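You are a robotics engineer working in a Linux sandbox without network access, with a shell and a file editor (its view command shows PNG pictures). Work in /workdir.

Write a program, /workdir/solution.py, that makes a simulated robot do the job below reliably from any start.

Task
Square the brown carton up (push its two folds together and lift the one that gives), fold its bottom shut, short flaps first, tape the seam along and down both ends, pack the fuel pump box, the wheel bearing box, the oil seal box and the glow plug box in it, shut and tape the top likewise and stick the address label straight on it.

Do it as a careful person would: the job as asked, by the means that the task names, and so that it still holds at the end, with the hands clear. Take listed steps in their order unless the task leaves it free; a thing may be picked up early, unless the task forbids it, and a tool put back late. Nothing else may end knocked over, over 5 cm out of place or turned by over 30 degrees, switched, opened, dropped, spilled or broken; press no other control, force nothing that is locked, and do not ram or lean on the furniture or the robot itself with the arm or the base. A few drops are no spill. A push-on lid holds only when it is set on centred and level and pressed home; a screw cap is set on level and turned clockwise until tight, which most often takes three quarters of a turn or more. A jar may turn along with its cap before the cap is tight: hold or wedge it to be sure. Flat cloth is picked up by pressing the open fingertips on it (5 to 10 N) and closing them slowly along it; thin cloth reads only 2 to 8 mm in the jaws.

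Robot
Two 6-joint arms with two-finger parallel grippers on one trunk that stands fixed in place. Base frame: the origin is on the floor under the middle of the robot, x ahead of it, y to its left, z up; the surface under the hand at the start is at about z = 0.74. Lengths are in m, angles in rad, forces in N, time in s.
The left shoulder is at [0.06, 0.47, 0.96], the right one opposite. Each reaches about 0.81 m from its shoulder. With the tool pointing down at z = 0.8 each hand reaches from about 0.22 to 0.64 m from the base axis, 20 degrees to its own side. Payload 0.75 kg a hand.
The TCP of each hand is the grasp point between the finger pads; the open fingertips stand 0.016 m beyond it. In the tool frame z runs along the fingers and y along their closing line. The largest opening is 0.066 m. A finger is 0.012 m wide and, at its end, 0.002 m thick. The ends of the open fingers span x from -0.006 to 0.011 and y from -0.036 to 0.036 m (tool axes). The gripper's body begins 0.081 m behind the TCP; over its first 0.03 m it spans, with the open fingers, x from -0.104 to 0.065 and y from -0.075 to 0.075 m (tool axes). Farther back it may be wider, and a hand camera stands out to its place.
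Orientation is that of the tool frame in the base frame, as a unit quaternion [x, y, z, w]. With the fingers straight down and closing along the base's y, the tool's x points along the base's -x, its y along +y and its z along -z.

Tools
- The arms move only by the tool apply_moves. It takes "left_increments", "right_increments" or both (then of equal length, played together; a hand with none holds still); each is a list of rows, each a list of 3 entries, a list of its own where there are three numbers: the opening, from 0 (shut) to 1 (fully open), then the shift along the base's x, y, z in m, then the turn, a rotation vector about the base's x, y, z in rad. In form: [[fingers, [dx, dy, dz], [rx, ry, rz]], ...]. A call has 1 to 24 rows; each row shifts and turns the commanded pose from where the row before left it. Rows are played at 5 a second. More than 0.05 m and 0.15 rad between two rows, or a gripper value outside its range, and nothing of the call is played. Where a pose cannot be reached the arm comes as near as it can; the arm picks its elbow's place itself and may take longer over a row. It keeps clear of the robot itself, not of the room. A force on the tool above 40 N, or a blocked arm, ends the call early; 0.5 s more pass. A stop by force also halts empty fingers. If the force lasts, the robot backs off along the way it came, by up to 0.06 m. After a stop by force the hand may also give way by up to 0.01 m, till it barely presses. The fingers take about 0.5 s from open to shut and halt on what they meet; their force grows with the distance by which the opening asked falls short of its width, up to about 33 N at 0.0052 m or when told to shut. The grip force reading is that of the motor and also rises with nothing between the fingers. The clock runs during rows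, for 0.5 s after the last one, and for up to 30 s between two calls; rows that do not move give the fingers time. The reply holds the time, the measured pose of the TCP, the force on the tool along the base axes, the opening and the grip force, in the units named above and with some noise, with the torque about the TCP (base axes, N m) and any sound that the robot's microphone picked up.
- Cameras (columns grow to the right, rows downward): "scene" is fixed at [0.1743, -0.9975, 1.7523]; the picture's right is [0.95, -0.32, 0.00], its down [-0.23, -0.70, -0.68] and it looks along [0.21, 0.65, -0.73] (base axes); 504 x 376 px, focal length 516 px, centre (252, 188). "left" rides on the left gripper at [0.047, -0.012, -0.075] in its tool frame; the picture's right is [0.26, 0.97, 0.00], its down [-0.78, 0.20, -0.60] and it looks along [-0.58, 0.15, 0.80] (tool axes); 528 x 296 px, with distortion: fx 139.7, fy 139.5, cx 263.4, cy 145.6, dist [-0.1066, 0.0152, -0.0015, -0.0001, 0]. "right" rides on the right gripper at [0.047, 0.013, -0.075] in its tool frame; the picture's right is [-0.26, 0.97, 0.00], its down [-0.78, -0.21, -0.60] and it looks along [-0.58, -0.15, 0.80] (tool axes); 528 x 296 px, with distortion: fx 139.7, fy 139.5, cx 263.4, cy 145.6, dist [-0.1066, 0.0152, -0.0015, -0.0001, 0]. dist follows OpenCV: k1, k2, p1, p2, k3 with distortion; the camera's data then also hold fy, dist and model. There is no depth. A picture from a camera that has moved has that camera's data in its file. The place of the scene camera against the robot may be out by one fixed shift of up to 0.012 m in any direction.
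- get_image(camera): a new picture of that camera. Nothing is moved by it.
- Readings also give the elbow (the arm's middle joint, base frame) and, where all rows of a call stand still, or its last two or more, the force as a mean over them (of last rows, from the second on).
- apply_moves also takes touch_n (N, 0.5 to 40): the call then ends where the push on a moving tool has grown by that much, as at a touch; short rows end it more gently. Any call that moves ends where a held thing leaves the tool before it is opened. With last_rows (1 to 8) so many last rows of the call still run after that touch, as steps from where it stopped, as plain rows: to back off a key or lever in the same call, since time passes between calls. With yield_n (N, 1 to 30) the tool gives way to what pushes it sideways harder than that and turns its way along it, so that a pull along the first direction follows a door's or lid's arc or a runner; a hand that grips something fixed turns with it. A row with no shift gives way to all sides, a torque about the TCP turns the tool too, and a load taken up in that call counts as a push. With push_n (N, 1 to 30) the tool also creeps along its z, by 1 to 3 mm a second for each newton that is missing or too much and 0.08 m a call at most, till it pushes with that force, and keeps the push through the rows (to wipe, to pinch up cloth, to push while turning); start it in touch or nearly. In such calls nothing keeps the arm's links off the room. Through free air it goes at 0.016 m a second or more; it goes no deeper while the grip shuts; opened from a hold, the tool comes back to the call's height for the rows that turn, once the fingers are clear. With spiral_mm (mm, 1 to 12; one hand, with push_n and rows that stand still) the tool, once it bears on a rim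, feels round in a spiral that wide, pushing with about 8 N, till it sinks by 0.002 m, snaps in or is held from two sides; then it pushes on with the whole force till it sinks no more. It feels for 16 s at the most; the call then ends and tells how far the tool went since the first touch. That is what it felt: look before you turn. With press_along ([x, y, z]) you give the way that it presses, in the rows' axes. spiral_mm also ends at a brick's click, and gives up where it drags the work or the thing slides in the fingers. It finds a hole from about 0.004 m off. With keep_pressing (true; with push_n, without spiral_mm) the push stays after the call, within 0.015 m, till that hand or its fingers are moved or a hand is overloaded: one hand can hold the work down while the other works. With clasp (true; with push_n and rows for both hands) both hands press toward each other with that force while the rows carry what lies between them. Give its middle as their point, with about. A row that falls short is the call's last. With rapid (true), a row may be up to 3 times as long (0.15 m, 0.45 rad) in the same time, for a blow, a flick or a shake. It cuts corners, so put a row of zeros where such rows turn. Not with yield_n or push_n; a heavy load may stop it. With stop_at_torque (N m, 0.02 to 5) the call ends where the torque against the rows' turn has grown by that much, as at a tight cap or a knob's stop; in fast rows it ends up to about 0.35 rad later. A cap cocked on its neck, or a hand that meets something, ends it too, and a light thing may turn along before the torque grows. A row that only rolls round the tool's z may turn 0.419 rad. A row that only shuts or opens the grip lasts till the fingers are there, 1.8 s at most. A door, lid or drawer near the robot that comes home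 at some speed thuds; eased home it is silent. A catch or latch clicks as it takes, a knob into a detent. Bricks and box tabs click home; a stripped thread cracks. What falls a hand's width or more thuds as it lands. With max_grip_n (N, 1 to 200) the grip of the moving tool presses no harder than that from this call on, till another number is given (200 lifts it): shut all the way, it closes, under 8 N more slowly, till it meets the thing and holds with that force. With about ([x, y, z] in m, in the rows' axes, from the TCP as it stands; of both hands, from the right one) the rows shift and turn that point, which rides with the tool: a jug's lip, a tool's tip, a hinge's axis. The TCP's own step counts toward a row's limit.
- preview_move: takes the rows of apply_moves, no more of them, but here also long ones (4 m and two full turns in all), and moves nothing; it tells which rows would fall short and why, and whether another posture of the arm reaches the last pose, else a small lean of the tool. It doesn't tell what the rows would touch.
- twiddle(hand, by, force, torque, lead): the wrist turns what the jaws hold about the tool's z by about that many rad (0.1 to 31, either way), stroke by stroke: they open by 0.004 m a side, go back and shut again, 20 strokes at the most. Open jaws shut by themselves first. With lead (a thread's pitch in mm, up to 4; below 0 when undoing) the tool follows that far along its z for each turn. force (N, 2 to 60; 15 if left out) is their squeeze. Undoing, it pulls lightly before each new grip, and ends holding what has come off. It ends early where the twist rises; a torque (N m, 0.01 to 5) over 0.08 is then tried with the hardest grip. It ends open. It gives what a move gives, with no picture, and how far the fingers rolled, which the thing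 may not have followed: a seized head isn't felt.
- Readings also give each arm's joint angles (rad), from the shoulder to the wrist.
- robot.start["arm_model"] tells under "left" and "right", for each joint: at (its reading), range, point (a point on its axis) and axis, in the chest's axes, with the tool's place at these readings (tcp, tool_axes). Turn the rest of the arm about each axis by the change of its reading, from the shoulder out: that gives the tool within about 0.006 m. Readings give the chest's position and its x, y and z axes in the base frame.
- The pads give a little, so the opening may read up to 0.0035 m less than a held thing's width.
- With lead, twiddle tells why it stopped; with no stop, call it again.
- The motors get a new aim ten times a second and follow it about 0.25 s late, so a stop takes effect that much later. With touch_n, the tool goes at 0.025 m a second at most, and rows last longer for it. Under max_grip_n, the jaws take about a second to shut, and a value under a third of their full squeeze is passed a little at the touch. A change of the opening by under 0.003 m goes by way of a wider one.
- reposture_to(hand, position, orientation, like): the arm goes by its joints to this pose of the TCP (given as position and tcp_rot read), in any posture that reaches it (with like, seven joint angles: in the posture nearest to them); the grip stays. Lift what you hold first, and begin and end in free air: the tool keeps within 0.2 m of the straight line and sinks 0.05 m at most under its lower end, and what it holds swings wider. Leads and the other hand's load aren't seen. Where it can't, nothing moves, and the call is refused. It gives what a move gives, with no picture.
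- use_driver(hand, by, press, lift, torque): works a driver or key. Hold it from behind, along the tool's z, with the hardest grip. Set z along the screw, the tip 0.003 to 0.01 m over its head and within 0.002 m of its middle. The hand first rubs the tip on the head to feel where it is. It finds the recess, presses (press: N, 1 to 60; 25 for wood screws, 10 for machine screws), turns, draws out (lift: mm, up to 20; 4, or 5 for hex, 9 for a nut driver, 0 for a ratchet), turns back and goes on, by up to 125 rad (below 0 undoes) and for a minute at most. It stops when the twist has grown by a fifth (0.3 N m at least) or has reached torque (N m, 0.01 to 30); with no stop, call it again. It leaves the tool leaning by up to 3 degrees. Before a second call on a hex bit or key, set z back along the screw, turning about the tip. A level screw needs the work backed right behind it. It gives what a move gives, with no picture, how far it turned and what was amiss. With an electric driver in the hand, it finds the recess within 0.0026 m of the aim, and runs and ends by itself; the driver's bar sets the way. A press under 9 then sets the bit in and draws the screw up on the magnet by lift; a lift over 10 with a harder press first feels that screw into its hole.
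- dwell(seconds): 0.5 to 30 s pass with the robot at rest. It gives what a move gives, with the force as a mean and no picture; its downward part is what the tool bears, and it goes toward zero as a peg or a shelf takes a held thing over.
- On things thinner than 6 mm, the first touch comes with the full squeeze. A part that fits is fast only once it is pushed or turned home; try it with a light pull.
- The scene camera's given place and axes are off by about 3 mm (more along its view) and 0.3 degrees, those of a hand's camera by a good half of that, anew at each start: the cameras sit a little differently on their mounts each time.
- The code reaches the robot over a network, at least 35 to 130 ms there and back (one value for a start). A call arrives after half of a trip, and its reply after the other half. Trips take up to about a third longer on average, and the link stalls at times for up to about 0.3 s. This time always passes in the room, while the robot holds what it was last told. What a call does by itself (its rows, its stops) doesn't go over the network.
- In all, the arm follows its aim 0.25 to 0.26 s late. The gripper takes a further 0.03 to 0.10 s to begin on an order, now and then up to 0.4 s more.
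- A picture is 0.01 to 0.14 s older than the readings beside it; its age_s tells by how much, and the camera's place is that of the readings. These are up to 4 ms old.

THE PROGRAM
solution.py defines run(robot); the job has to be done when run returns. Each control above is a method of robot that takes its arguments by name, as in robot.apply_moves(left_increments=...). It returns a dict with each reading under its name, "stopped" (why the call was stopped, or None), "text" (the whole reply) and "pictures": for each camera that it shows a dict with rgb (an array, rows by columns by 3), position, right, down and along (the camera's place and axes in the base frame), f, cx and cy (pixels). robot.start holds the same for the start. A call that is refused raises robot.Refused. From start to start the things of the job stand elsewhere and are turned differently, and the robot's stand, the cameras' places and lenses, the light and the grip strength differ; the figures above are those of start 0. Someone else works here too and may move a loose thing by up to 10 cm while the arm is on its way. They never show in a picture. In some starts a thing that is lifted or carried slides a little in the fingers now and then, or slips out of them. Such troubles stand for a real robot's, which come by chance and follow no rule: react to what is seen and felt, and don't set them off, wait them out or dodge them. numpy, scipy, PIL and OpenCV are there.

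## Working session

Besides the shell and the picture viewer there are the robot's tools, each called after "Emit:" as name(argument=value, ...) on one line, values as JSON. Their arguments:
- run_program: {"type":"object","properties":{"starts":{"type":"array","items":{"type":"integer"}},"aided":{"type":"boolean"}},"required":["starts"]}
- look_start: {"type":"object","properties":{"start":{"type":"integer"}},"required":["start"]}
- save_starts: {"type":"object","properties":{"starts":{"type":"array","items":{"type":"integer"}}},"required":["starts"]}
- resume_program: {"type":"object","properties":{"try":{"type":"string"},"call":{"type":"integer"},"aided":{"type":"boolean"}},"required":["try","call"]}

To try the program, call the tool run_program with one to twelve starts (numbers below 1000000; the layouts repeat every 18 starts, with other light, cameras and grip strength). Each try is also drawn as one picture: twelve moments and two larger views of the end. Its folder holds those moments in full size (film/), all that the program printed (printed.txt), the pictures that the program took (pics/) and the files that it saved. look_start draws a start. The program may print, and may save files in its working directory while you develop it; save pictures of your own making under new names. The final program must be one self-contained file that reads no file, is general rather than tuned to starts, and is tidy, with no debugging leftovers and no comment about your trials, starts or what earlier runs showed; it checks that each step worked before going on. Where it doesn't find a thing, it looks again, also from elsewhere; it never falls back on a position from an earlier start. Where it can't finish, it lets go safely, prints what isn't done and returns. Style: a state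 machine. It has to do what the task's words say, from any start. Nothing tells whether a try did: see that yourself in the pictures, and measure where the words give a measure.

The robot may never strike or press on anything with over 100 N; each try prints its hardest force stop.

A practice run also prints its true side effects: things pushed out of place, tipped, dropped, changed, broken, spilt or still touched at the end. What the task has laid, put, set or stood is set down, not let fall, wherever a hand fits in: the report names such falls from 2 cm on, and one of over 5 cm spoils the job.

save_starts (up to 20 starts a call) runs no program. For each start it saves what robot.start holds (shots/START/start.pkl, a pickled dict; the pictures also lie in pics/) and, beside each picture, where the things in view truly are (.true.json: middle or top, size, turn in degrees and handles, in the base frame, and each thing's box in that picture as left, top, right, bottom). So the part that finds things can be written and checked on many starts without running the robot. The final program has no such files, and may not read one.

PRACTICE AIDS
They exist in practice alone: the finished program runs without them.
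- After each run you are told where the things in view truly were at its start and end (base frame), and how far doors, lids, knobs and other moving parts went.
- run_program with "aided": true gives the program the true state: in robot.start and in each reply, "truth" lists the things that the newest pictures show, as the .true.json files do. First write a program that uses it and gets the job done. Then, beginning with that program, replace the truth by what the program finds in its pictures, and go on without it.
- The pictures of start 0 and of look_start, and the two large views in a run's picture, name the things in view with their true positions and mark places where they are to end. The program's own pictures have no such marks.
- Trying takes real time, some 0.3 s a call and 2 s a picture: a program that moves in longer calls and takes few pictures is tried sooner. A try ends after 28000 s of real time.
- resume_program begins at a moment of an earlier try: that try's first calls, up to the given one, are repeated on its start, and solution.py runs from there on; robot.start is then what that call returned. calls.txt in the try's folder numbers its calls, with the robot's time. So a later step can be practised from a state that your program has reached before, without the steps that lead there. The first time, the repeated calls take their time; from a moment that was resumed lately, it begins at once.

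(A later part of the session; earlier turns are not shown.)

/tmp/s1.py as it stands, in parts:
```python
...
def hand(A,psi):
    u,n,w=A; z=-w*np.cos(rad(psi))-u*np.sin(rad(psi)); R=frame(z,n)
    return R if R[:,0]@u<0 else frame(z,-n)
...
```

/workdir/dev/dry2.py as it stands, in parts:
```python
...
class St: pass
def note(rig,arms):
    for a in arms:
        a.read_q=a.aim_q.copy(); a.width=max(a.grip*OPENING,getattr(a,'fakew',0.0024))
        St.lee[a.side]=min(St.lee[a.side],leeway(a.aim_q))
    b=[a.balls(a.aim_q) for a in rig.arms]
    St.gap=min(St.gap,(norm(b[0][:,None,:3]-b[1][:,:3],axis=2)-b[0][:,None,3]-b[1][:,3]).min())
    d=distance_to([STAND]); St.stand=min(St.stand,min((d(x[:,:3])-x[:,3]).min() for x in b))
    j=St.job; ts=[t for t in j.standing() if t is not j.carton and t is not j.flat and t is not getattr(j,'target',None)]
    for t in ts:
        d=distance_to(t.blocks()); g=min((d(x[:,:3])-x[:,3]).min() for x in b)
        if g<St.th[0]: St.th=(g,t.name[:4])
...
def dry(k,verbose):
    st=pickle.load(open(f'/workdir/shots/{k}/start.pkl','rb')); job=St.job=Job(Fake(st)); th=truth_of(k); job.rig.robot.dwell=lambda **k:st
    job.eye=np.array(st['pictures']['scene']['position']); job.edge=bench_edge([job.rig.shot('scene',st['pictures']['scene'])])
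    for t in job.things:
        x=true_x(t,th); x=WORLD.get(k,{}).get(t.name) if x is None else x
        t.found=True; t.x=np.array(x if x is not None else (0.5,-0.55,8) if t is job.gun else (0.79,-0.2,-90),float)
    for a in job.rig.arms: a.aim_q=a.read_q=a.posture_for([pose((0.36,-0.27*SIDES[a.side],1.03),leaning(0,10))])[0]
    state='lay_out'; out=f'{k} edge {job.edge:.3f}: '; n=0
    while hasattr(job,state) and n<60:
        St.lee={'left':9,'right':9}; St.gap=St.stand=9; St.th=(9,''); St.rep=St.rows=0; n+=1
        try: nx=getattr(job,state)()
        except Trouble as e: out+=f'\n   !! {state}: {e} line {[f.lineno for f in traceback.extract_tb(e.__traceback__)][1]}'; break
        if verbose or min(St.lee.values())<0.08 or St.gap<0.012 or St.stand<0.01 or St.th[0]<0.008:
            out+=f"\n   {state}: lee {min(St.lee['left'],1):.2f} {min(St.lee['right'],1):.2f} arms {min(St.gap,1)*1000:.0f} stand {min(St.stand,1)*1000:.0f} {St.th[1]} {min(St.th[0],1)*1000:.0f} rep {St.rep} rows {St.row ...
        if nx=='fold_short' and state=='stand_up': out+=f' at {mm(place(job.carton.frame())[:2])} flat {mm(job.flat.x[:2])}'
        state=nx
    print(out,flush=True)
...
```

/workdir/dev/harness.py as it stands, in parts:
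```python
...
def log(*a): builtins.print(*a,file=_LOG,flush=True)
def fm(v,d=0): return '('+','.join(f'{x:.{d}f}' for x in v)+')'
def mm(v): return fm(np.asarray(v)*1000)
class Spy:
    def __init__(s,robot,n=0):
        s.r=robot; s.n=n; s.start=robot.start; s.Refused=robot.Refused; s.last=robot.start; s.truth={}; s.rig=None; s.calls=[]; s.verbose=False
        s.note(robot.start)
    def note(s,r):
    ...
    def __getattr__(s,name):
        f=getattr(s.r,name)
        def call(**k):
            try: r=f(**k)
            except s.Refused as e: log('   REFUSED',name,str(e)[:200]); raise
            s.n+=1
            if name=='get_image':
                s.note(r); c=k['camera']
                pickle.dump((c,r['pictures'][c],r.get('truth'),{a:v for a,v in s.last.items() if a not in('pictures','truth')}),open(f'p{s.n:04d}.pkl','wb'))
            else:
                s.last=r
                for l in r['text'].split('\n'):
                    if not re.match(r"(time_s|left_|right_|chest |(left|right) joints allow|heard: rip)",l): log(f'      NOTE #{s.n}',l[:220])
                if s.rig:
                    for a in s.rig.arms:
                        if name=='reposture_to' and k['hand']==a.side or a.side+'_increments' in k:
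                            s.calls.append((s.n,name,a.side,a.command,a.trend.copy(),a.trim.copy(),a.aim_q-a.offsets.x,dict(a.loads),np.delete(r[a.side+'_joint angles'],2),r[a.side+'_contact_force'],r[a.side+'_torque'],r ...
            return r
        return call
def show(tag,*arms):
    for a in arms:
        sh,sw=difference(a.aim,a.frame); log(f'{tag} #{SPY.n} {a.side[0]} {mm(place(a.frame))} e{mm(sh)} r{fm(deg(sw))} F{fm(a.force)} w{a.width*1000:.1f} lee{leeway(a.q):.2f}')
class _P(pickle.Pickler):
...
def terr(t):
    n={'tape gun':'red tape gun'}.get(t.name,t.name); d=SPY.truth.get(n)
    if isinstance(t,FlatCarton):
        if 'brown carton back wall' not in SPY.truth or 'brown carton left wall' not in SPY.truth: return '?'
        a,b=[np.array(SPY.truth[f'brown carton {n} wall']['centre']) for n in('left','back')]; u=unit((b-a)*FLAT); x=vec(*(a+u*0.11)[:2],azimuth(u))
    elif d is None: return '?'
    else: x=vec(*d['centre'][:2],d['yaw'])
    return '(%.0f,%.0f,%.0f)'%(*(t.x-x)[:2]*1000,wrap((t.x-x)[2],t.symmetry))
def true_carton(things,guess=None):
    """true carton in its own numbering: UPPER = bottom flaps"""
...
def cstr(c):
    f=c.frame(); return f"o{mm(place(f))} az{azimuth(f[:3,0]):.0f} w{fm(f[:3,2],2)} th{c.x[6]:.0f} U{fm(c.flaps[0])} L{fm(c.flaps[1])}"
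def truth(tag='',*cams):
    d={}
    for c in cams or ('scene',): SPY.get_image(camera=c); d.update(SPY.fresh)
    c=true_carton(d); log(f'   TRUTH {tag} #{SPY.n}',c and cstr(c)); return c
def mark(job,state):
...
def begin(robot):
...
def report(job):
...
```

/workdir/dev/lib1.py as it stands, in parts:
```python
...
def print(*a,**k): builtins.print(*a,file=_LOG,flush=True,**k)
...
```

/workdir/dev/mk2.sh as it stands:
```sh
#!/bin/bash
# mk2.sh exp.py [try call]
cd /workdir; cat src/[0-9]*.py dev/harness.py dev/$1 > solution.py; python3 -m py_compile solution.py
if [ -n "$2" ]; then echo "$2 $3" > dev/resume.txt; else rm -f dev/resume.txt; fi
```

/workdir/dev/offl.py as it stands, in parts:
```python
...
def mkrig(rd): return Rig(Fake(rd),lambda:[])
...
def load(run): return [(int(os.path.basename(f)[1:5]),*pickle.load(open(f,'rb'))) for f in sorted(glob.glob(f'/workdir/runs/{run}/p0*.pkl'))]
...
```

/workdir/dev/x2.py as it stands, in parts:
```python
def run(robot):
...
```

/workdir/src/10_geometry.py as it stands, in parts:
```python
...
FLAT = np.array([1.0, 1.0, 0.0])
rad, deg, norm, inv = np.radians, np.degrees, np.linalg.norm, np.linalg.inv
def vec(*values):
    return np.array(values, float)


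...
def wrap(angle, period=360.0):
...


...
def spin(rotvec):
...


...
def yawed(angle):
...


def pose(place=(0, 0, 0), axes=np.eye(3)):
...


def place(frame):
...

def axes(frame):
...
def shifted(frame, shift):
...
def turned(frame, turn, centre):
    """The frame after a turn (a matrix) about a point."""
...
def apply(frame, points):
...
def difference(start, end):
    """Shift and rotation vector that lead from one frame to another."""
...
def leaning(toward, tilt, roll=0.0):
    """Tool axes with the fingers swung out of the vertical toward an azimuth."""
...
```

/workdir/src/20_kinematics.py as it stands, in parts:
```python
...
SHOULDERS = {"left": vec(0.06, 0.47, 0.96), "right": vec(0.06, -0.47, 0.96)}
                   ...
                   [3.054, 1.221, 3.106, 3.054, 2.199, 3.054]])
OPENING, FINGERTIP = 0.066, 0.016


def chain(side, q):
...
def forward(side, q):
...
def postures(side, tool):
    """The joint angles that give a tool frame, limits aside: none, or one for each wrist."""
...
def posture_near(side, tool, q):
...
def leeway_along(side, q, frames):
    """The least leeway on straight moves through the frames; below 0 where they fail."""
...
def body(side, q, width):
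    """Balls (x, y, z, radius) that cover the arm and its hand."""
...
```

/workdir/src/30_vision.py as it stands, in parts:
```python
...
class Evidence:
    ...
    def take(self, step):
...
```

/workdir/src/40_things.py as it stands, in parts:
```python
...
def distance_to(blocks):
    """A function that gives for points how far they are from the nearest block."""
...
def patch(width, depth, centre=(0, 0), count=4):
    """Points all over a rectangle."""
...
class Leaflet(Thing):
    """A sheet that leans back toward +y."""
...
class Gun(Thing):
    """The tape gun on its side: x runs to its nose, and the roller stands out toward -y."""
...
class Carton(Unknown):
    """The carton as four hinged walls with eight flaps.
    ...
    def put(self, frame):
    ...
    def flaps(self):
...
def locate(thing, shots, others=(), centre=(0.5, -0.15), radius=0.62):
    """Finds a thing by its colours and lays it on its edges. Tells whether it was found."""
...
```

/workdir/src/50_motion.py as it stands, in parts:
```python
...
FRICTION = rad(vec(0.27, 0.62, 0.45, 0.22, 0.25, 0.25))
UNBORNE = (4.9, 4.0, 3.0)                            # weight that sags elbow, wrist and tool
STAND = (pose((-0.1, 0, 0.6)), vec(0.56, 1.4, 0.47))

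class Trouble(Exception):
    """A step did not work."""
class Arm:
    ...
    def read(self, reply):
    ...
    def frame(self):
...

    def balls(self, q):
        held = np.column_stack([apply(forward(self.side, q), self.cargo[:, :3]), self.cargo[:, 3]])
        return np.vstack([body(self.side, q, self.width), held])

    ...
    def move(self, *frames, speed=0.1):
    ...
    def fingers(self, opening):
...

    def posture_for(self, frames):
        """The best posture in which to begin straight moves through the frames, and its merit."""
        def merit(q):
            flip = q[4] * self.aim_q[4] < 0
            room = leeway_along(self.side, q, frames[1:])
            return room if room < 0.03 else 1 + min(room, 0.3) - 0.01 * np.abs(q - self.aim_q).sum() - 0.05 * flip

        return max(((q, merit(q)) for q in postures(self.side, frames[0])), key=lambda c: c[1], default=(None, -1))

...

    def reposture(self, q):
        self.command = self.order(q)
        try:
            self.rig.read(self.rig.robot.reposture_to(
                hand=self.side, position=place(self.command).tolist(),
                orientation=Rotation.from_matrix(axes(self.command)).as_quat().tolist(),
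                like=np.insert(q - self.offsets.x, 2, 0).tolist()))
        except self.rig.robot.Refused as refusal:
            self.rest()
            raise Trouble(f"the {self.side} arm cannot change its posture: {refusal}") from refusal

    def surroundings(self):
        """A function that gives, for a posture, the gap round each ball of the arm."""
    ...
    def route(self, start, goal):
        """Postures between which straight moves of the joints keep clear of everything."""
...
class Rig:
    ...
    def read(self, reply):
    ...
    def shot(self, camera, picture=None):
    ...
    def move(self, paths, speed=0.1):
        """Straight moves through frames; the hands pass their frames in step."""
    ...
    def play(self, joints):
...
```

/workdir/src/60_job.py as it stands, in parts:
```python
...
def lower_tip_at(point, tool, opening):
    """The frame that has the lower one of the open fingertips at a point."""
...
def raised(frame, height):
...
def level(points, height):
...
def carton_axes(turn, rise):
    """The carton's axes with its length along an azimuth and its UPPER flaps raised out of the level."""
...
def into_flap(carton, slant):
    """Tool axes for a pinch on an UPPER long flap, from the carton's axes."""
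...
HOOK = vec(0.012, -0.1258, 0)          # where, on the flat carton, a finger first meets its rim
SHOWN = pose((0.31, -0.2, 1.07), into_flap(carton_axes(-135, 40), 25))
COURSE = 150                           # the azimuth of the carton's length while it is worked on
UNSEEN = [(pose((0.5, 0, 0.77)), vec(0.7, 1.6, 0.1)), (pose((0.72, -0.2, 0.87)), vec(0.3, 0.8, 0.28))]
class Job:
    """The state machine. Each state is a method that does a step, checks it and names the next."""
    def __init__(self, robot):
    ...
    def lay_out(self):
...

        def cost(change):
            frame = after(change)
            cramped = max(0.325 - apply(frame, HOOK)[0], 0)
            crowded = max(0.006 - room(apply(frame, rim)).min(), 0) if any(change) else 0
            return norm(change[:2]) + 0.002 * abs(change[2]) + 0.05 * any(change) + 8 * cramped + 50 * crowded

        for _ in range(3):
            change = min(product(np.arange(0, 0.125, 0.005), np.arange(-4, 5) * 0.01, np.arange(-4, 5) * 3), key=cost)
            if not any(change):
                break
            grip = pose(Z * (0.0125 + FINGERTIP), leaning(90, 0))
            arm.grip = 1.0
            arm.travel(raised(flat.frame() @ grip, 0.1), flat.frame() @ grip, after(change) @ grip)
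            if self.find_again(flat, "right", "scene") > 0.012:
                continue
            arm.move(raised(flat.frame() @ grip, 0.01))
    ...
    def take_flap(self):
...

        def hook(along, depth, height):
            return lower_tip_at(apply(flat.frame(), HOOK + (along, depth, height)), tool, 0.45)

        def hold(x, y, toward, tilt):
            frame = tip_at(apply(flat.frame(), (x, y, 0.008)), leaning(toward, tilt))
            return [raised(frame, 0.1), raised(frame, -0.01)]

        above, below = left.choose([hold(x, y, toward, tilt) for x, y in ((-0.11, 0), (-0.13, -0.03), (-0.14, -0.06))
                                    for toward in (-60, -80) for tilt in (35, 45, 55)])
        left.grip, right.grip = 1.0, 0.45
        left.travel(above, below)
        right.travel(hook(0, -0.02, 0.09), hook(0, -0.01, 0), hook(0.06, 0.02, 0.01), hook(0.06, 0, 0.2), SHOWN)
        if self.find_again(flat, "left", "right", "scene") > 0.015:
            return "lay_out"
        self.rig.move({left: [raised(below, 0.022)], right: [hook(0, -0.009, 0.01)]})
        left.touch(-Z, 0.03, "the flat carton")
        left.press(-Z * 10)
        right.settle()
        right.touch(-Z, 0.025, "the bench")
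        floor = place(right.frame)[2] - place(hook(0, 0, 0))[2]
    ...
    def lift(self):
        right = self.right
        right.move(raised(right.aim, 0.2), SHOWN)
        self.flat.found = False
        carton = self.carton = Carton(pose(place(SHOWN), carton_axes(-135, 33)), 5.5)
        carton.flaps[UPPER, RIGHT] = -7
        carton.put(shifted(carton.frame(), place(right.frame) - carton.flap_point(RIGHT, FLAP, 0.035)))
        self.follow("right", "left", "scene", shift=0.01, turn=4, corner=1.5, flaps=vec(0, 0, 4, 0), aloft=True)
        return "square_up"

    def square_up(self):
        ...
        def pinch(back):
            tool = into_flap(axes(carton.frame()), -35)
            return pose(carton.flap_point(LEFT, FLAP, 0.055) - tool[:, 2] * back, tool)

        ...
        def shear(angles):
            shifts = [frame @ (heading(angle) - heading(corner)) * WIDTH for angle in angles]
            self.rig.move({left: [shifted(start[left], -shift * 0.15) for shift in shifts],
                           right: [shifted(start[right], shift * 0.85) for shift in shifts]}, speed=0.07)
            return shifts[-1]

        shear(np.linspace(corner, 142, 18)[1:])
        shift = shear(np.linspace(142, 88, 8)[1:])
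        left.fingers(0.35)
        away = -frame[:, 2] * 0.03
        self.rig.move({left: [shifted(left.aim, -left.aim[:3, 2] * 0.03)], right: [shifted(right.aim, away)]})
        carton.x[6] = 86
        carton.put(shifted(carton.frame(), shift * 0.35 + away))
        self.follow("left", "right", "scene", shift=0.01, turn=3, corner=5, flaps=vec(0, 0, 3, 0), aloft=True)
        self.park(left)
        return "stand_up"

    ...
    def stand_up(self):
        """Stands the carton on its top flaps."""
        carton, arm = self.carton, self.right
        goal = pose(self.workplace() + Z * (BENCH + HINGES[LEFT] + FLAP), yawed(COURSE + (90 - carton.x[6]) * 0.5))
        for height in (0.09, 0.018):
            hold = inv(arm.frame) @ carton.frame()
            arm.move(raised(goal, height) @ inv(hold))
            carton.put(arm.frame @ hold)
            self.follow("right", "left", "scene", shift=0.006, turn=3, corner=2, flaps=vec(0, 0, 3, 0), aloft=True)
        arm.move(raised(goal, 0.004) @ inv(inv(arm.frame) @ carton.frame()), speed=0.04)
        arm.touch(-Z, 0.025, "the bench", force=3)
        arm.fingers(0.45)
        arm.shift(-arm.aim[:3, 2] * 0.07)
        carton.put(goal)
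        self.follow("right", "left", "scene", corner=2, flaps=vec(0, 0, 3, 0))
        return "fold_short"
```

```bash
cd /workdir; python3 - <<'EOF'
p='src/50_motion.py'; s=open(p).read()
a=s.index('    def posture_for('); b=s.index('    def reposture(')
s=s[:a]+'''    def posture_for(self, frames, wrist=0):
        """The best posture in which to begin straight moves through the frames, and its merit.

        wrist: the side to which the wrist has to bend, if that matters; a load keeps it on its side."""
        wrist = wrist or self.aim_q[4] * len(self.cargo)

        def merit(q):
            flip = q[4] * self.aim_q[4] < 0
            room = leeway_along(self.side, q, frames[1:]) if q[4] * wrist >= 0 else -1
            return room if room < 0.03 else 1 + min(room, 0.3) - 0.01 * np.abs(q - self.aim_q).sum() - 0.05 * flip

        return max(((q, merit(q)) for q in postures(self.side, frames[0])), key=lambda c: c[1], default=(None, -1))

    def choose(self, plans):
        """Of several lists of frames, the one that the arm reaches best with room round its hand."""
        gaps = self.surroundings()

        def merit(frames):
            q, merit = self.posture_for(frames)
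            if merit < 1:
                return merit - 9
            gap = min(gaps(posture_near(self.side, frame, q))[0][:BULK].min() for frame in frames)
            return merit + 20 * min(gap, 0.02)

        return max(plans, key=merit)

    def travel(self, *frames, wrist=0):
        """Goes round all obstacles to the first frame, ready to pass through the others."""
        goal, merit = self.posture_for(frames, wrist)
        if merit < 0.03:
            raise Trouble(f"the {self.side} arm does not reach {place(frames[0]).round(2)}")
        self.trim, self.friction = np.zeros(6), FRICTION
        pace = 0.6 if len(self.cargo) else 1.0
        for q in self.route(self.aim_q, goal):
            if q[4] * self.aim_q[4] > 0 and min(abs(q[4]), abs(self.aim_q[4])) > 0.12:
                shift = norm(place(forward(self.side, q)) - place(self.aim))
                count = int(max(shift / 0.035, np.abs(q - self.aim_q).max() / 0.11) / pace) + 2
                self.rig.play({self: np.linspace(self.aim_q, q, count)[1:]})
            else:
                for part in np.linspace(self.aim_q, q, int(np.abs(q - self.aim_q).max() / 1.2) + 2)[1:]:
                    self.reposture(part)

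'''+s[b:]
s=s.replace('''    def balls(self, q):''','''    def take(self, points, radius):
        """Notes that the hand now carries something that balls round these points cover."""
        self.cargo = np.column_stack([apply(inv(self.frame), points), np.full(len(points), radius)])

    def release(self, opening):
        self.cargo, self.loads = self.cargo[:0], {}
        self.fingers(opening)

    def balls(self, q):''')
open(p,'w').write(s)
p='src/20_kinematics.py'; s=open(p).read()
s=s.replace("OPENING, FINGERTIP = 0.066, 0.016\n","OPENING, FINGERTIP = 0.066, 0.016\nBULK = 30                                            # so many of an arm's balls come before its fingers\n"); open(p,'w').write(s)
p='src/60_job.py'; s=open(p).read()
s=s.replace("hook(0.06, 0.02, 0.01), hook(0.06, 0, 0.2), SHOWN)","hook(0.06, 0.02, 0.01), wrist=-1)")
s=s.replace('''for x, y in ((-0.11, 0), (-0.13, -0.03), (-0.14, -0.06))
                                    for toward in (-60, -80) for tilt in (35, 45, 55)])''','''for x, y in product((-0.075, -0.135), (0, -0.06))
                                    for toward, tilt in product((-45, -65, -85), (25, 35, 45))])''')
s=s.replace('''        right.move(raised(right.aim, 0.2), SHOWN)
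        self.flat.found = False
        carton = self.carton = Carton(pose(place(SHOWN), carton_axes(-135, 33)), 5.5)''','''        centre = apply(right.aim, Z * 0.002)
        flat = turned(self.flat.frame(), spin(self.flat.frame()[:3, 0] * rad(-33)), centre)
        right.take(apply(flat, level(patch(0.367, 0.25, count=6), 0.005)), 0.03)
        self.flat.found = False
        right.move(shifted(right.aim, vec(0.01, 0, 0.06)), speed=0.05)
        right.travel(SHOWN)
        carton = self.carton = Carton(pose(place(SHOWN), carton_axes(-135, 43)), 5.5)''')
s=s.replace("into_flap(carton_axes(-135, 40), 25))\nCOURSE","into_flap(carton_axes(-135, 50), 25))\nCOURSE")
s=s.replace("tool = into_flap(axes(carton.frame()), -35)","tool = into_flap(axes(carton.frame()) @ spin(X * rad(10)), -35)")
s=s.replace("-shift * 0.15","-shift * 0.3").replace("shift * 0.85","shift * 0.7").replace("shift * 0.35 + away","shift * 0.2 + away")
s=s.replace('''        arm.fingers(0.45)
        arm.shift(-arm.aim''','''        arm.release(0.45)
        arm.shift(-arm.aim''')
open(p,'w').write(s)
EOF
cat > /tmp/a.py <<'EOF'
import sys; sys.argv=['']; __name__='x'
exec(open('/workdir/dev/dry2.py').read())
d=distance_to([STAND])
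for roll,az,tilt,row,short in [(90,0,30,15,6),(90,0,40,14,5),(90,0,50,14,9),(90,30,30,16,10),(90,30,40,15,8),(90,30,50,15,13),(90,30,60,13,13),(90,60,40,18,10),(90,60,50,17,6),(90,60,60,17,13),(-90,0,30,15,6),(-90,0,50,12,6),(-90,30,40,14,13),(-90,30,60,11,8),(-90,60,40,13,8),(-90,60,60,11,5)]:
    f=lower_tip_at(vec(0.45-0.012*(row-1)+short/1000,-0.2,0.742),leaning(az,tilt,roll),0.45)
    b=body('right',postures('right',f)[0],0.03); g=d(b[:,:3])-b[:,3]; print(roll,az,tilt,'%.0f'%(g.min()*1000),g.argmin(),mm(b[g.argmin()]))
EOF
python3 /tmp/a.py; python3 dev/dry2.py
```

```text
90 0 30 -13 16 (197,-200,819,30)
90 0 40 -14 16 (196,-200,802,30)
90 0 50 -19 16 (191,-200,783,30)
90 30 30 -9 16 (201,-245,819,30)
90 30 40 -9 16 (201,-251,802,30)
90 30 50 -12 16 (198,-256,783,30)
90 30 60 -17 25 (163,-290,863,45)
90 60 40 -19 21 (186,-221,829,25)
90 60 50 -18 21 (187,-234,818,25)
90 60 60 -17 21 (188,-244,805,25)
-90 0 30 -13 20 (197,-200,819,30)
-90 0 50 1 24 (214,-200,854,38)
-90 30 40 -4 23 (196,-166,860,33)
-90 30 60 -17 25 (182,-290,863,45)
-90 60 40 -1 23 (201,-226,860,33)
-90 60 60 -9 23 (204,-257,825,33)
0 edge 0.297: 
   take_flap: lee 0.11 0.19 arms 55 stand -4 whee 19 rep 2 rows 71
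   lift: lee 1.00 0.28 arms 228 stand 23 tape -16 rep 0 rows 51
   square_up: lee 0.38 0.46 arms -33 stand 85 leaf 18 rep 0 rows 107 at (413,-208) flat (451,-298)
1 edge 0.249: 
   take_flap: lee 0.33 0.41 arms 49 stand -4 oil  63 rep 2 rows 69
   lift: lee 1.00 0.40 arms 293 stand 25 whee 2 rep 0 rows 42
   square_up: lee 0.38 0.46 arms -33 stand 85 leaf 18 rep 0 rows 107 at (388,-202) flat (455,-202)
2 edge 0.306: 
   take_flap: lee 0.11 0.32 arms 44 stand -4 oil  51 rep 2 rows 72
   square_up: lee 0.38 0.46 arms -33 stand 85 leaf 18 rep 0 rows 107 at (422,-202) flat (466,-266)
3 edge 0.297: 
   take_flap: lee 0.18 0.55 arms 52 stand -4 whee 22 rep 2 rows 66
   lift: lee 1.00 0.53 arms 228 stand 1 leaf 25 rep 0 rows 22
   square_up: lee 0.38 0.46 arms -33 stand 85 leaf 18 rep 0 rows 107 at (413,-202) flat (461,-216)
4 edge 0.294: 
   take_flap: lee 0.14 0.35 arms 89 stand 0 whee 12 rep 2 rows 63
   square_up: lee 0.38 0.46 arms -33 stand 85 leaf 18 rep 0 rows 107 at (413,-222) flat (475,-252)
5 edge 0.243: 
   take_flap: lee 0.14 0.11 arms 62 stand -30 oil  25 rep 2 rows 72
   lift: lee 1.00 0.19 arms 228 stand 6 tape -30 rep 0 rows 51
   square_up: lee 0.38 0.46 arms -33 stand 85 leaf 18 rep 0 rows 107 at (382,-208) flat (425,-302)
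6 edge 0.291: 
   square_up: lee 0.38 0.46 arms -33 stand 85 leaf 18 rep 0 rows 107 at (408,-202) flat (485,-227)
7 edge 0.249: 
   square_up: lee 0.38 0.46 arms -33 stand 85 leaf 18 rep 0 rows 107 at (388,-202) flat (444,-190)
8 edge 0.243: 
   take_flap: lee 0.31 0.49 arms 48 stand -6 whee 27 rep 1 rows 69
   square_up: lee 0.38 0.46 arms -33 stand 85 leaf 18 rep 0 rows 107 at (388,-202) flat (454,-179)
9 edge 0.198: 
   take_flap: lee 0.28 0.30 arms 49 stand -3 whee 21 rep 2 rows 68
   lift: lee 1.00 0.38 arms 395 stand 34 leaf -48 rep 0 rows 50
   square_up: lee 0.38 0.46 arms -33 stand 85 leaf -51 rep 0 rows 107
   stand_up: lee 1.00 0.29 arms 462 stand 85 leaf -42 rep 0 rows 28 at (372,-202) flat (447,-224)
10 edge 0.246: 
   !! take_flap: the left arm does not reach [ 0.46 -0.13  0.86] line 1188
11 edge 0.243: 
   take_flap: lee 0.29 0.41 arms 47 stand -4 whee 25 rep 2 rows 70
   square_up: lee 0.38 0.46 arms -33 stand 85 leaf 18 rep 0 rows 107 at (388,-202) flat (455,-202)
12 edge 0.198: 
   take_flap: lee 0.25 0.25 arms 22 stand -30 oil  26 rep 1 rows 71
   lift: lee 1.00 0.43 arms 228 stand -12 leaf -26 rep 0 rows 28
   square_up: lee 0.38 0.46 arms -33 stand 85 leaf -36 rep 0 rows 107
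   stand_up: lee 1.00 0.32 arms 272 stand 65 leaf -42 rep 0 rows 28 at (338,-192) flat (432,-209)
13 edge 0.288: 
   take_flap: lee 0.30 0.47 arms 89 stand 0 oil  80 rep 2 rows 61
   lift: lee 1.00 0.46 arms 228 stand 35 oil  7 rep 0 rows 43
   square_up: lee 0.38 0.46 arms -33 stand 85 leaf 18 rep 0 rows 107 at (402,-202) flat (475,-202)
14 edge 0.261: 
   take_flap: lee 0.36 0.36 arms 49 stand 4 whee 49 rep 2 rows 61
   square_up: lee 0.38 0.46 arms -33 stand 85 leaf 18 rep 0 rows 107 at (388,-202) flat (444,-184)
15 edge 0.249: 
   take_flap: lee 0.32 0.45 arms 45 stand -4 whee 31 rep 2 rows 67
   square_up: lee 0.38 0.46 arms -33 stand 85 leaf 18 rep 0 rows 107 at (388,-202) flat (450,-179)
16 edge 0.288: 
   take_flap: lee 0.37 0.57 arms 82 stand 0 oil  18 rep 2 rows 71
   square_up: lee 0.38 0.46 arms -33 stand 85 leaf 18 rep 0 rows 107 at (402,-202) flat (475,-152)
17 edge 0.243: 
   lift: lee 1.00 0.53 arms 206 stand 63 addr -25 rep 0 rows 64
   square_up: lee 0.38 0.46 arms -33 stand 85 leaf 18 rep 0 rows 107 at (388,-202) flat (453,-195)
```

```bash
cd /workdir; cat > /tmp/w.py <<'EOF'
exec(open('/workdir/dev/offl.py').read())
W={}
for k in range(18):
    st=pickle.load(open(f'/workdir/shots/{k}/start.pkl','rb')); rig=mkrig(st); shots=[rig.shot(c,st['pictures'][c]) for c in ('scene',)]
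    W[k]={}; s=f'{k} '
    for t,c,r in ((Gun('tape gun'),(0.5,-0.56),0.15),(Leaflet('leaflet'),(0.75,-0.22),0.17)):
        ok=locate(t,shots,[],c,r); s+=f"{t.name} {ok} {t.quality:.2f} {mm(t.x[:2])} {wrap(t.x[2]):.0f}  "
        if ok: W[k][t.name]=t.x.copy()
    print(s,flush=True)
pickle.dump(W,open('/workdir/dev/world.pkl','wb'))
EOF
python3 /tmp/w.py; python3 - <<'EOF'
p='/workdir/src/60_job.py'; s=open(p).read()
s=s.replace('''        centre = apply(right.aim, Z * 0.002)
        flat = turned(self.flat.frame(), spin(self.flat.frame()[:3, 0] * rad(-33)), centre)
''','''        along, grip = self.flat.frame()[:3, 0], place(right.aim)
        flat = turned(self.flat.frame(), spin(along * rad(-32)), grip)
''')
s=s.replace('''        right.move(shifted(right.aim, vec(0.01, 0, 0.06)), speed=0.05)
''','''        right.move(shifted(right.aim, vec(0.005, 0, 0.04)),
                   shifted(turned(right.aim, spin(along * rad(14)), grip), vec(0.005, 0, 0.15)), speed=0.07)
''')
s=s.replace('''            cramped = max(0.325 - apply(frame, HOOK)[0], 0)
''','''            cramped = (max(max(0.325, self.edge + 0.025) - apply(frame, HOOK)[0], 0)
                       + max(norm((apply(frame, (-0.135, -0.06, 0)) - SHOULDERS["left"]) * FLAT) - 0.715, 0))
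''').replace("product(np.arange(0, 0.125, 0.005), np.arange(-4, 5) * 0.01,","product(np.arange(-12, 25) * 0.005, np.arange(-4, 5) * 0.01,")
s=s.replace("(25, 35, 45))])","(25, 35, 45, 55))])")
open(p,'w').write(s)
p='/workdir/src/50_motion.py'; s=open(p).read()
s=s.replace("STAND = (pose((-0.1, 0, 0.6))","STAND = (pose((-0.11, 0, 0.6))"); open(p,'w').write(s)
p='/workdir/dev/dry2.py'; s=open(p).read()
s=s.replace("St.gap=min(St.gap,(norm(b[0][:,None,:3]-b[1][:,:3],axis=2)-b[0][:,None,3]-b[1][:,3]).min())","e=[x[:42] for x in b] if St.state in('square_up','flip','stand_up') else b\n    St.gap=min(St.gap,(norm(e[0][:,None,:3]-e[1][:,:3],axis=2)-e[0][:,None,3]-e[1][:,3]).min())\n    if St.state in('square_up','stand_up'): b=e")
s=s.replace("St.rep=St.rows=0;","St.rep=St.rows=0; St.state=state;").replace("St.stand<0.01","St.stand<0.0")
open(p,'w').write(s)
EOF
python3 dev/dry2.py
```

```text
0 tape gun True 0.65 (518,-596) 11  leaflet True 0.70 (856,-249) -89  
1 tape gun False 0.27 (0,0) 0  leaflet True 0.75 (807,-218) -91  
2 tape gun True 0.64 (550,-583) 10  leaflet True 0.63 (823,-236) -83  
3 tape gun True 0.62 (528,-473) 15  leaflet False 0.29 (0,0) 0  
4 tape gun True 0.61 (519,-582) 11  leaflet True 0.67 (862,-233) -89  
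5 tape gun False 0.23 (0,0) 0  leaflet True 0.63 (799,-291) -89  
6 tape gun True 0.53 (550,-527) -14  leaflet True 0.60 (838,-257) -89  
7 tape gun True 0.56 (503,-483) -8  leaflet True 0.61 (795,-163) -84  
8 tape gun True 0.60 (628,-485) 119  leaflet False 0.31 (0,0) 0  
9 tape gun True 0.63 (436,-587) 15  leaflet False 0.33 (0,0) 0  
10 tape gun True 0.52 (505,-565) -16  leaflet True 0.50 (801,-369) -87  
11 tape gun True 0.56 (491,-563) 67  leaflet True 0.65 (800,-197) -89  
12 tape gun True 0.53 (489,-477) -102  leaflet True 0.64 (684,-204) -106  
13 tape gun True 0.52 (573,-561) 121  leaflet True 0.70 (847,-205) -89  
14 tape gun True 0.61 (464,-491) 7  leaflet False 0.30 (0,0) 0  
15 tape gun True 0.62 (502,-522) 7  leaflet True 0.34 (902,-273) 168  
16 tape gun True 0.56 (509,-499) 12  leaflet True 0.72 (852,-160) -91  
17 tape gun True 0.59 (574,-514) -11  leaflet True 0.54 (823,-206) -88  
0 edge 0.297: 
   take_flap: lee 0.11 0.19 arms 55 stand -4 whee 19 rep 2 rows 71 at (413,-208) flat (451,-298)
1 edge 0.249: 
   take_flap: lee 0.33 0.41 arms 49 stand -3 oil  63 rep 2 rows 70 at (388,-202) flat (455,-202)
2 edge 0.306: 
   take_flap: lee 0.11 0.32 arms 44 stand -2 oil  51 rep 2 rows 72 at (422,-202) flat (466,-266)
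3 edge 0.297: 
   take_flap: lee 0.18 0.55 arms 52 stand -4 whee 22 rep 2 rows 66 at (413,-202) flat (461,-216)
4 edge 0.294:  at (413,-222) flat (475,-252)
5 edge 0.243: 
   take_flap: lee 0.14 0.11 arms 62 stand -20 oil  25 rep 2 rows 72
   lift: lee 1.00 0.12 arms 228 stand 16 tape -1 rep 0 rows 57 at (382,-208) flat (425,-302)
6 edge 0.291:  at (408,-202) flat (485,-227)
7 edge 0.249:  at (388,-202) flat (444,-190)
8 edge 0.243: 
   take_flap: lee 0.31 0.30 arms 48 stand -4 whee 26 rep 1 rows 69 at (382,-178) flat (454,-179)
9 edge 0.198:  at (372,-202) flat (447,-224)
10 edge 0.246:  at (382,-218) flat (539,-246)
11 edge 0.243: 
   take_flap: lee 0.29 0.41 arms 47 stand -3 whee 25 rep 2 rows 70 at (388,-202) flat (455,-202)
12 edge 0.198: 
   take_flap: lee 0.25 0.25 arms 22 stand -21 oil  26 rep 1 rows 71
   lift: lee 1.00 0.41 arms 145 stand -2 tape -21 rep 0 rows 28 at (338,-192) flat (432,-209)
13 edge 0.288:  at (402,-202) flat (475,-202)
14 edge 0.261:  at (388,-202) flat (444,-184)
15 edge 0.249: 
   take_flap: lee 0.32 0.45 arms 45 stand -2 whee 31 rep 2 rows 67 at (388,-202) flat (450,-179)
16 edge 0.288:  at (402,-202) flat (475,-152)
17 edge 0.243:  at (388,-202) flat (453,-195)
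```

```bash
cd /workdir; python3 - <<'EOF'
exec(open('/workdir/dev/offl.py').read())
W=pickle.load(open('/workdir/dev/world.pkl','rb'))
for k in (8,11,12,13):
    x=W[k]['tape gun']; r=x[:2]+(yawed(x[2])@Gun.ROLL)[:2]; W[k]['tape gun']=vec(*(r-(yawed(5)@Gun.ROLL)[:2]),5)
W[15]['leaflet']=vec(0.72,-0.2,-85); W[14]['leaflet']=vec(0.72,-0.17,-80); W[5]['tape gun']=vec(0.47,-0.63,5)
pickle.dump(W,open('/workdir/dev/world.pkl','wb'))
p='/workdir/src/60_job.py'; s=open(p).read()
s=s.replace("cramped = (max(max(0.325","cramped = (2 * max(max(0.325").replace("* FLAT) - 0.715, 0))","* FLAT) - 0.72, 0))").replace("+ 50 * crowded","+ 80 * crowded")
s=s.replace("right.travel(hook(0, -0.02, 0.09)","right.travel(hook(0, -0.005, 0.09)")
open(p,'w').write(s)
p='/workdir/dev/harness.py'; s=open(p).read()
s+='''
def cerr(job):
    """tracker against truth"""
    c=job.carton; t=true_carton(SPY.seen)
    if t is None: return 'no truth'
    if getattr(job,'flipped',False):
        t.put(t.frame()@pose(axes=spin(X*np.pi))); t.x[6]=180-t.x[6]; t.x[7:]=t.flaps[::-1][:,[2,1,0,3]].ravel().copy()
    if t.frame()[:3,0]@c.frame()[:3,0]<0: t.put(t.frame()@pose(axes=spin(Z*np.pi))); t.x[7:]=t.flaps[:,[2,3,0,1]].ravel().copy()
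    sh,sw=difference(t.frame(),c.frame()); SPY.tc=t
    return f"{cstr(t)} | q{getattr(c,'quality',0):.2f} e{mm(sh)} r{fm(deg(sw))} th{c.x[6]-t.x[6]:+.0f} U{fm(c.flaps[0]-t.flaps[0])}"
def instrument():
    look,follow,again=Job.look,Job.follow,Job.find_again
    def look2(s,*cams):
        SPY.seen={}; out=[]
        for c in cams: out+=look(s,c); SPY.seen.update(SPY.fresh)
        SPY.shots=out; return out
    def follow2(s,*a,**k):
        c=s.carton; prior=(c.frame(),c.x[6:].copy()); r=follow(s,*a,**k); log(f'  follow #{SPY.n}',cerr(s))
        t=getattr(SPY,'tc',None)
        with open(f'f{SPY.n:04d}.pkl','wb') as f: _P(f).dump((prior,a,k,t and (t.frame(),t.x[6:].copy()),[(x.rgb,) for x in []],[(a.offsets.x,) for a in s.rig.arms],{n:m.x for n,m in s.rig.mounts.items()}))
        return r
    def again2(s,t,*a,**k):
        d=again(s,t,*a,**k); log(f'  again #{SPY.n} {t.name} moved {d*1000:.0f} q{t.quality:.2f} at{mm(t.x[:2])}{t.x[2]:.0f} err{terr(t)}'); return d
    Job.look,Job.follow,Job.find_again=look2,follow2,again2
    def wrapm(name):
        f=getattr(Arm,name)
        def g(s,*a,**k):
            top=not getattr(SPY,'deep',0); SPY.deep=getattr(SPY,'deep',0)+1
            try: r=f(s,*a,**k)
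            finally: SPY.deep-=1
            if top and SPY.verbose: show(f'    {name}:{sys._getframe(1).f_lineno-Job.__init__.__code__.co_firstlineno}',s)
            return r
        setattr(Arm,name,g)
    for n in ('move','shift','fingers','settle','feel','touch','press','travel','let_up','release'): wrapm(n)
def steps(robot,stop=(),verbose=(),skip=None):
    job,state=begin(robot); instrument(); state=skip or state
    try:
        while hasattr(job,state) and state not in stop:
            SPY.verbose=state in verbose; nx=getattr(job,state)()
            if state=='survey': report(job); log('   edge',job.edge)
            state=nx; mark(job,state)
    except Trouble as e:
        log('TROUBLE',state,e); show('',*job.rig.arms); truth('trouble','scene','left','right')
    if job.rig.sounds: log('sounds',set(job.rig.sounds))
    return job
'''
open(p,'w').write(s)
open('/workdir/dev/x3.py','w').write("def run(robot): steps(robot,verbose=('take_flap',))\n")
EOF
cat > dev/shown.sh <<'EOF'
#!/bin/bash
# logs of all starts of the last run call
cd /workdir/runs; n=$(ls | tail -1 | cut -d_ -f1)
for d in ${n}_*; do echo "##### $d"; grep -E "${3:-.}" $d/log.txt | cut -c1-${2:-170} | tail -n ${1:-60}; tail -n 3 $d/printed.txt | cut -c1-200; done
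EOF
chmod +x dev/shown.sh; python3 dev/dry2.py 5 12 10 0; dev/mk2.sh x3.py
```

```text
5 edge 0.243: 
   take_flap: lee 0.08 0.23 arms 76 stand -3 oil  10 rep 2 rows 66 at (382,-208) flat (455,-302)
12 edge 0.198: 
   take_flap: lee 0.25 0.36 arms 22 stand -21 oil  26 rep 1 rows 71
   lift: lee 1.00 0.41 arms 185 stand -2 oil  7 rep 0 rows 29 at (338,-192) flat (432,-209)
10 edge 0.246: 
   take_flap: lee 0.07 0.55 arms 75 stand 66 whee 10 rep 2 rows 65 at (382,-218) flat (534,-256)
0 edge 0.297: 
   take_flap: lee 0.11 0.23 arms 60 stand -4 whee 19 rep 2 rows 72 at (413,-208) flat (451,-298)
```

Emit:
run_program(starts=[4,12], aided=true)

```text
start 4: the program crashed; ended at 1 s after 1 calls; force stops 0; side effects: none; picture: runs/058_start4/film.png
truly, at the start (base frame, m): brown carton middle [0.475, -0.177, 0.742], turned -90.0 degrees; fuel pump box middle [0.499, 0.108, 0.76], turned -65.0 degrees; brown carton inside top [0.43, -0.177, 0.818], turned -90.0 degrees; wheel bearing box middle [0.361, -0.005, 0.752], turned 19.0 degrees; oil seal box middle [0.504, -0.023, 0.756], turned 6.0 degrees; glow plug box middle [0.37, 0.138, 0.754], turned -94.0 degrees; address label middle [0.61, 0.083, 0.815], turned -90.0 degrees; brown carton left bottom flap middle [0.39, -0.142, 0.748], turned to 0.0 degrees (shut 90.0, open 0.0); brown carton front bottom flap middle [0.386, -0.177, 0.742], turned to 0.0 degrees (shut 90.0, open 0.0); brown carton back bottom flap middle [0.386, -0.327, 0.751], turned to 0.0 degrees (shut 90.0, open 0.0); brown carton left wall middle [0.475, -0.142, 0.748], turned to 2.0 degrees (shut 90.0, open 0.0); brown carton back wall middle [0.475, -0.327, 0.751], turned to 178.0 degrees (shut 90.0, open 0.0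); brown carton left top flap middle [0.56, -0.142, 0.748], turned to 0.0 degrees (shut 90.0, open 0.0); brown carton front top flap middle [0.564, -0.177, 0.742], turned to 0.0 degrees (shut 90.0, open 0.0); brown carton back top flap middle [0.564, -0.327, 0.751], turned to 0.0 degrees (shut 90.0, open 0.0)
truly, at the end (base frame, m): brown carton middle [0.475, -0.177, 0.742], turned -90.0 degrees; fuel pump box middle [0.499, 0.108, 0.76], turned -65.0 degrees; brown carton inside top [0.43, -0.177, 0.818], turned -90.0 degrees; wheel bearing box middle [0.361, -0.005, 0.752], turned 19.0 degrees; oil seal box middle [0.504, -0.023, 0.756], turned 6.0 degrees; glow plug box middle [0.37, 0.138, 0.754], turned -94.0 degrees; address label middle [0.61, 0.083, 0.815], turned -90.0 degrees; brown carton left bottom flap middle [0.39, -0.142, 0.748], turned to 0.0 degrees (shut 90.0, open 0.0); brown carton front bottom flap middle [0.386, -0.177, 0.742], turned to 0.0 degrees (shut 90.0, open 0.0); brown carton back bottom flap middle [0.386, -0.327, 0.751], turned to 0.0 degrees (shut 90.0, open 0.0); brown carton left wall middle [0.475, -0.142, 0.748], turned to 2.0 degrees (shut 90.0, open 0.0); brown carton back wall middle [0.475, -0.327, 0.751], turned to 178.0 degrees (shut 90.0, open 0.0); brown carton left top flap middle [0.56, -0.142, 0.748], turned to 0.0 degrees (shut 90.0, open 0.0); brown carton front top flap middle [0.564, -0.177, 0.742], turned to 0.0 degrees (shut 90.0, open 0.0); brown carton back top flap middle [0.564, -0.327, 0.751], turned to 0.0 degrees (shut 90.0, open 0.0)
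truly, parts that move: brown carton left bottom flap turns from 90 (shut) to 0 (open) degrees: 0 at the start, 0 to 0 on the way, 0 at the end; brown carton front bottom flap turns from 90 (shut) to 0 (open) degrees: 0 at the start, 0 to 0 on the way, 0 at the end; brown carton back bottom flap turns from 90 (shut) to 0 (open) degrees: 0 at the start, 0 to 0 on the way, 0 at the end; brown carton left wall turns from 90 (shut) to 0 (open) degrees: 2 at the start, 2 to 2 on the way, 2 at the end; brown carton back wall turns from 90 (shut) to 0 (open) degrees: 178 at the start, 178 to 178 on the way, 178 at the end; brown carton left top flap turns from 90 (shut) to 0 (open) degrees: 0 at the start, 0 to 0 on the way, 0 at the end; brown carton front top flap turns from 90 (shut) to 0 (open) degrees: 0 at the start, 0 to 0 on the way, 0 at the end; brown carton back top flap turns from 90 (shut) to 0 (open) degrees: 0 at the start, 0 to 0 on the way, 0 at the end
Traceback (most recent call last):
  File "solution.py", line 1429, in run
    def run(robot): steps(robot,verbose=('take_flap',))
                    ~~~~~^^^^^^^^^^^^^^^^^^^^^^^^^^^^^^
  File "solution.py", line 1422, in steps
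    SPY.verbose=state in verbose; nx=getattr(job,state)()
                                     ~~~~~~~~~~~~~~~~~~^^
  File "solution.py", line 1126, in survey
    arm.travel(pose(where, leaning(*how)))
    ~~~~~~~~~~^^^^^^^^^^^^^^^^^^^^^^^^^^^^
  File "solution.py", line 1411, in g
    top=not getattr(SPY,'deep',0); SPY.deep=getattr(SPY,'deep',0)+1
                                            ~~~~~~~~~~~~~~~~~~~~~^~
TypeError: unsupported operand type(s) for +: 'function' and 'int'

start 12: the program crashed; ended at 1 s after 1 calls; force stops 0; side effects: none; picture: runs/058_start12/film.png
truly, at the start (base frame, m): fuel pump box middle [0.407, 0.208, 0.76], turned -153.0 degrees; brown carton inside top [0.334, -0.163, 0.818], turned -112.0 degrees; wheel bearing box middle [0.298, 0.024, 0.752], turned -158.0 degrees; oil seal box middle [0.388, 0.034, 0.756], turned -123.0 degrees; glow plug box middle [0.302, 0.192, 0.754], turned 70.0 degrees; address label middle [0.56, 0.119, 0.815], turned -70.0 degrees; brown carton left bottom flap middle [0.309, -0.115, 0.748], turned to 0.0 degrees (shut 90.0, open 0.0); brown carton front bottom flap middle [0.293, -0.147, 0.742], turned to 0.0 degrees (shut 90.0, open 0.0); brown carton left wall middle [0.388, -0.147, 0.748], turned to 2.0 degrees (shut 90.0, open 0.0); brown carton back bottom flap middle [0.237, -0.286, 0.751], turned to 0.0 degrees (shut 90.0, open 0.0); brown carton left top flap middle [0.467, -0.179, 0.748], turned to 0.0 degrees (shut 90.0, open 0.0); brown carton back wall middle [0.319, -0.319, 0.751], turned to 178.0 degrees (shut 90.0, open 0.0); brown carton front top flap middle [0.457, -0.213, 0.742], turned to 0.0 degrees (shut 90.0, open 0.0); brown carton back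 top flap middle [0.402, -0.352, 0.751], turned to 0.0 degrees (shut 90.0, open 0.0); label feeder middle [0.585, 0.127, 0.777], turned -70.0 degrees; leaflet middle [0.674, -0.203, 0.873], turned -105.0 degrees
truly, at the end (base frame, m): fuel pump box middle [0.407, 0.208, 0.76], turned -153.0 degrees; brown carton inside top [0.334, -0.163, 0.818], turned -112.0 degrees; wheel bearing box middle [0.298, 0.024, 0.752], turned -158.0 degrees; oil seal box middle [0.388, 0.034, 0.756], turned -123.0 degrees; glow plug box middle [0.302, 0.192, 0.754], turned 70.0 degrees; address label middle [0.56, 0.119, 0.815], turned -70.0 degrees; brown carton left bottom flap middle [0.309, -0.115, 0.748], turned to 0.0 degrees (shut 90.0, open 0.0); brown carton front bottom flap middle [0.293, -0.147, 0.742], turned to 0.0 degrees (shut 90.0, open 0.0); brown carton left wall middle [0.388, -0.147, 0.748], turned to 2.0 degrees (shut 90.0, open 0.0); brown carton back bottom flap middle [0.237, -0.286, 0.751], turned to 0.0 degrees (shut 90.0, open 0.0); brown carton left top flap middle [0.467, -0.179, 0.748], turned to 0.0 degrees (shut 90.0, open 0.0); brown carton back wall middle [0.319, -0.319, 0.751], turned to 178.0 degrees (shut 90.0, open 0.0); brown carton front top flap middle [0.457, -0.213, 0.742], turned to 0.0 degrees (shut 90.0, open 0.0); brown carton back top flap middle [0.402, -0.352, 0.751], turned to 0.0 degrees (shut 90.0, open 0.0); label feeder middle [0.585, 0.127, 0.777], turned -70.0 degrees; leaflet middle [0.674, -0.203, 0.873], turned -105.0 degrees
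truly, parts that move: brown carton left bottom flap turns from 90 (shut) to 0 (open) degrees: 0 at the start, 0 to 0 on the way, 0 at the end; brown carton front bottom flap turns from 90 (shut) to 0 (open) degrees: 0 at the start, 0 to 0 on the way, 0 at the end; brown carton left wall turns from 90 (shut) to 0 (open) degrees: 2 at the start, 2 to 2 on the way, 2 at the end; brown carton back bottom flap turns from 90 (shut) to 0 (open) degrees: 0 at the start, 0 to 0 on the way, 0 at the end; brown carton left top flap turns from 90 (shut) to 0 (open) degrees: 0 at the start, 0 to 0 on the way, 0 at the end; brown carton back wall turns from 90 (shut) to 0 (open) degrees: 178 at the start, 178 to 178 on the way, 178 at the end; brown carton front top flap turns from 90 (shut) to 0 (open) degrees: 0 at the start, 0 to 0 on the way, 0 at the end; brown carton back top flap turns from 90 (shut) to 0 (open) degrees: 0 at the start, 0 to 0 on the way, 0 at the end
Traceback (most recent call last):
  File "solution.py", line 1429, in run
    def run(robot): steps(robot,verbose=('take_flap',))
                    ~~~~~^^^^^^^^^^^^^^^^^^^^^^^^^^^^^^
  File "solution.py", line 1422, in steps
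    SPY.verbose=state in verbose; nx=getattr(job,state)()
                                     ~~~~~~~~~~~~~~~~~~^^
  File "solution.py", line 1126, in survey
    arm.travel(pose(where, leaning(*how)))
    ~~~~~~~~~~^^^^^^^^^^^^^^^^^^^^^^^^^^^^
  File "solution.py", line 1411, in g
    top=not getattr(SPY,'deep',0); SPY.deep=getattr(SPY,'deep',0)+1
                                            ~~~~~~~~~~~~~~~~~~~~~^~
TypeError: unsupported operand type(s) for +: 'function' and 'int'
```

```bash
cd /workdir; dev/shown.sh
```

```text
##### 058_start12
    top=not getattr(SPY,'deep',0); SPY.deep=getattr(SPY,'deep',0)+1
                                            ~~~~~~~~~~~~~~~~~~~~~^~
TypeError: unsupported operand type(s) for +: 'function' and 'int'
##### 058_start4
    top=not getattr(SPY,'deep',0); SPY.deep=getattr(SPY,'deep',0)+1
                                            ~~~~~~~~~~~~~~~~~~~~~^~
TypeError: unsupported operand type(s) for +: 'function' and 'int'
```

```bash
cd /workdir; python3 - <<'EOF'
p='/workdir/dev/harness.py'; s=open(p).read()
s=s.replace("s.verbose=False\n","s.verbose=False; s.deep=0; s.tc=None; s.seen={}\n",1)
s=s.replace("        f=getattr(s.r,name)\n","        if name not in('apply_moves','get_image','reposture_to','dwell','preview_move'): raise AttributeError(name)\n        f=getattr(s.r,name)\n")
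open(p,'w').write(s)
EOF
dev/mk2.sh x3.py
```

```text
(no output)
```

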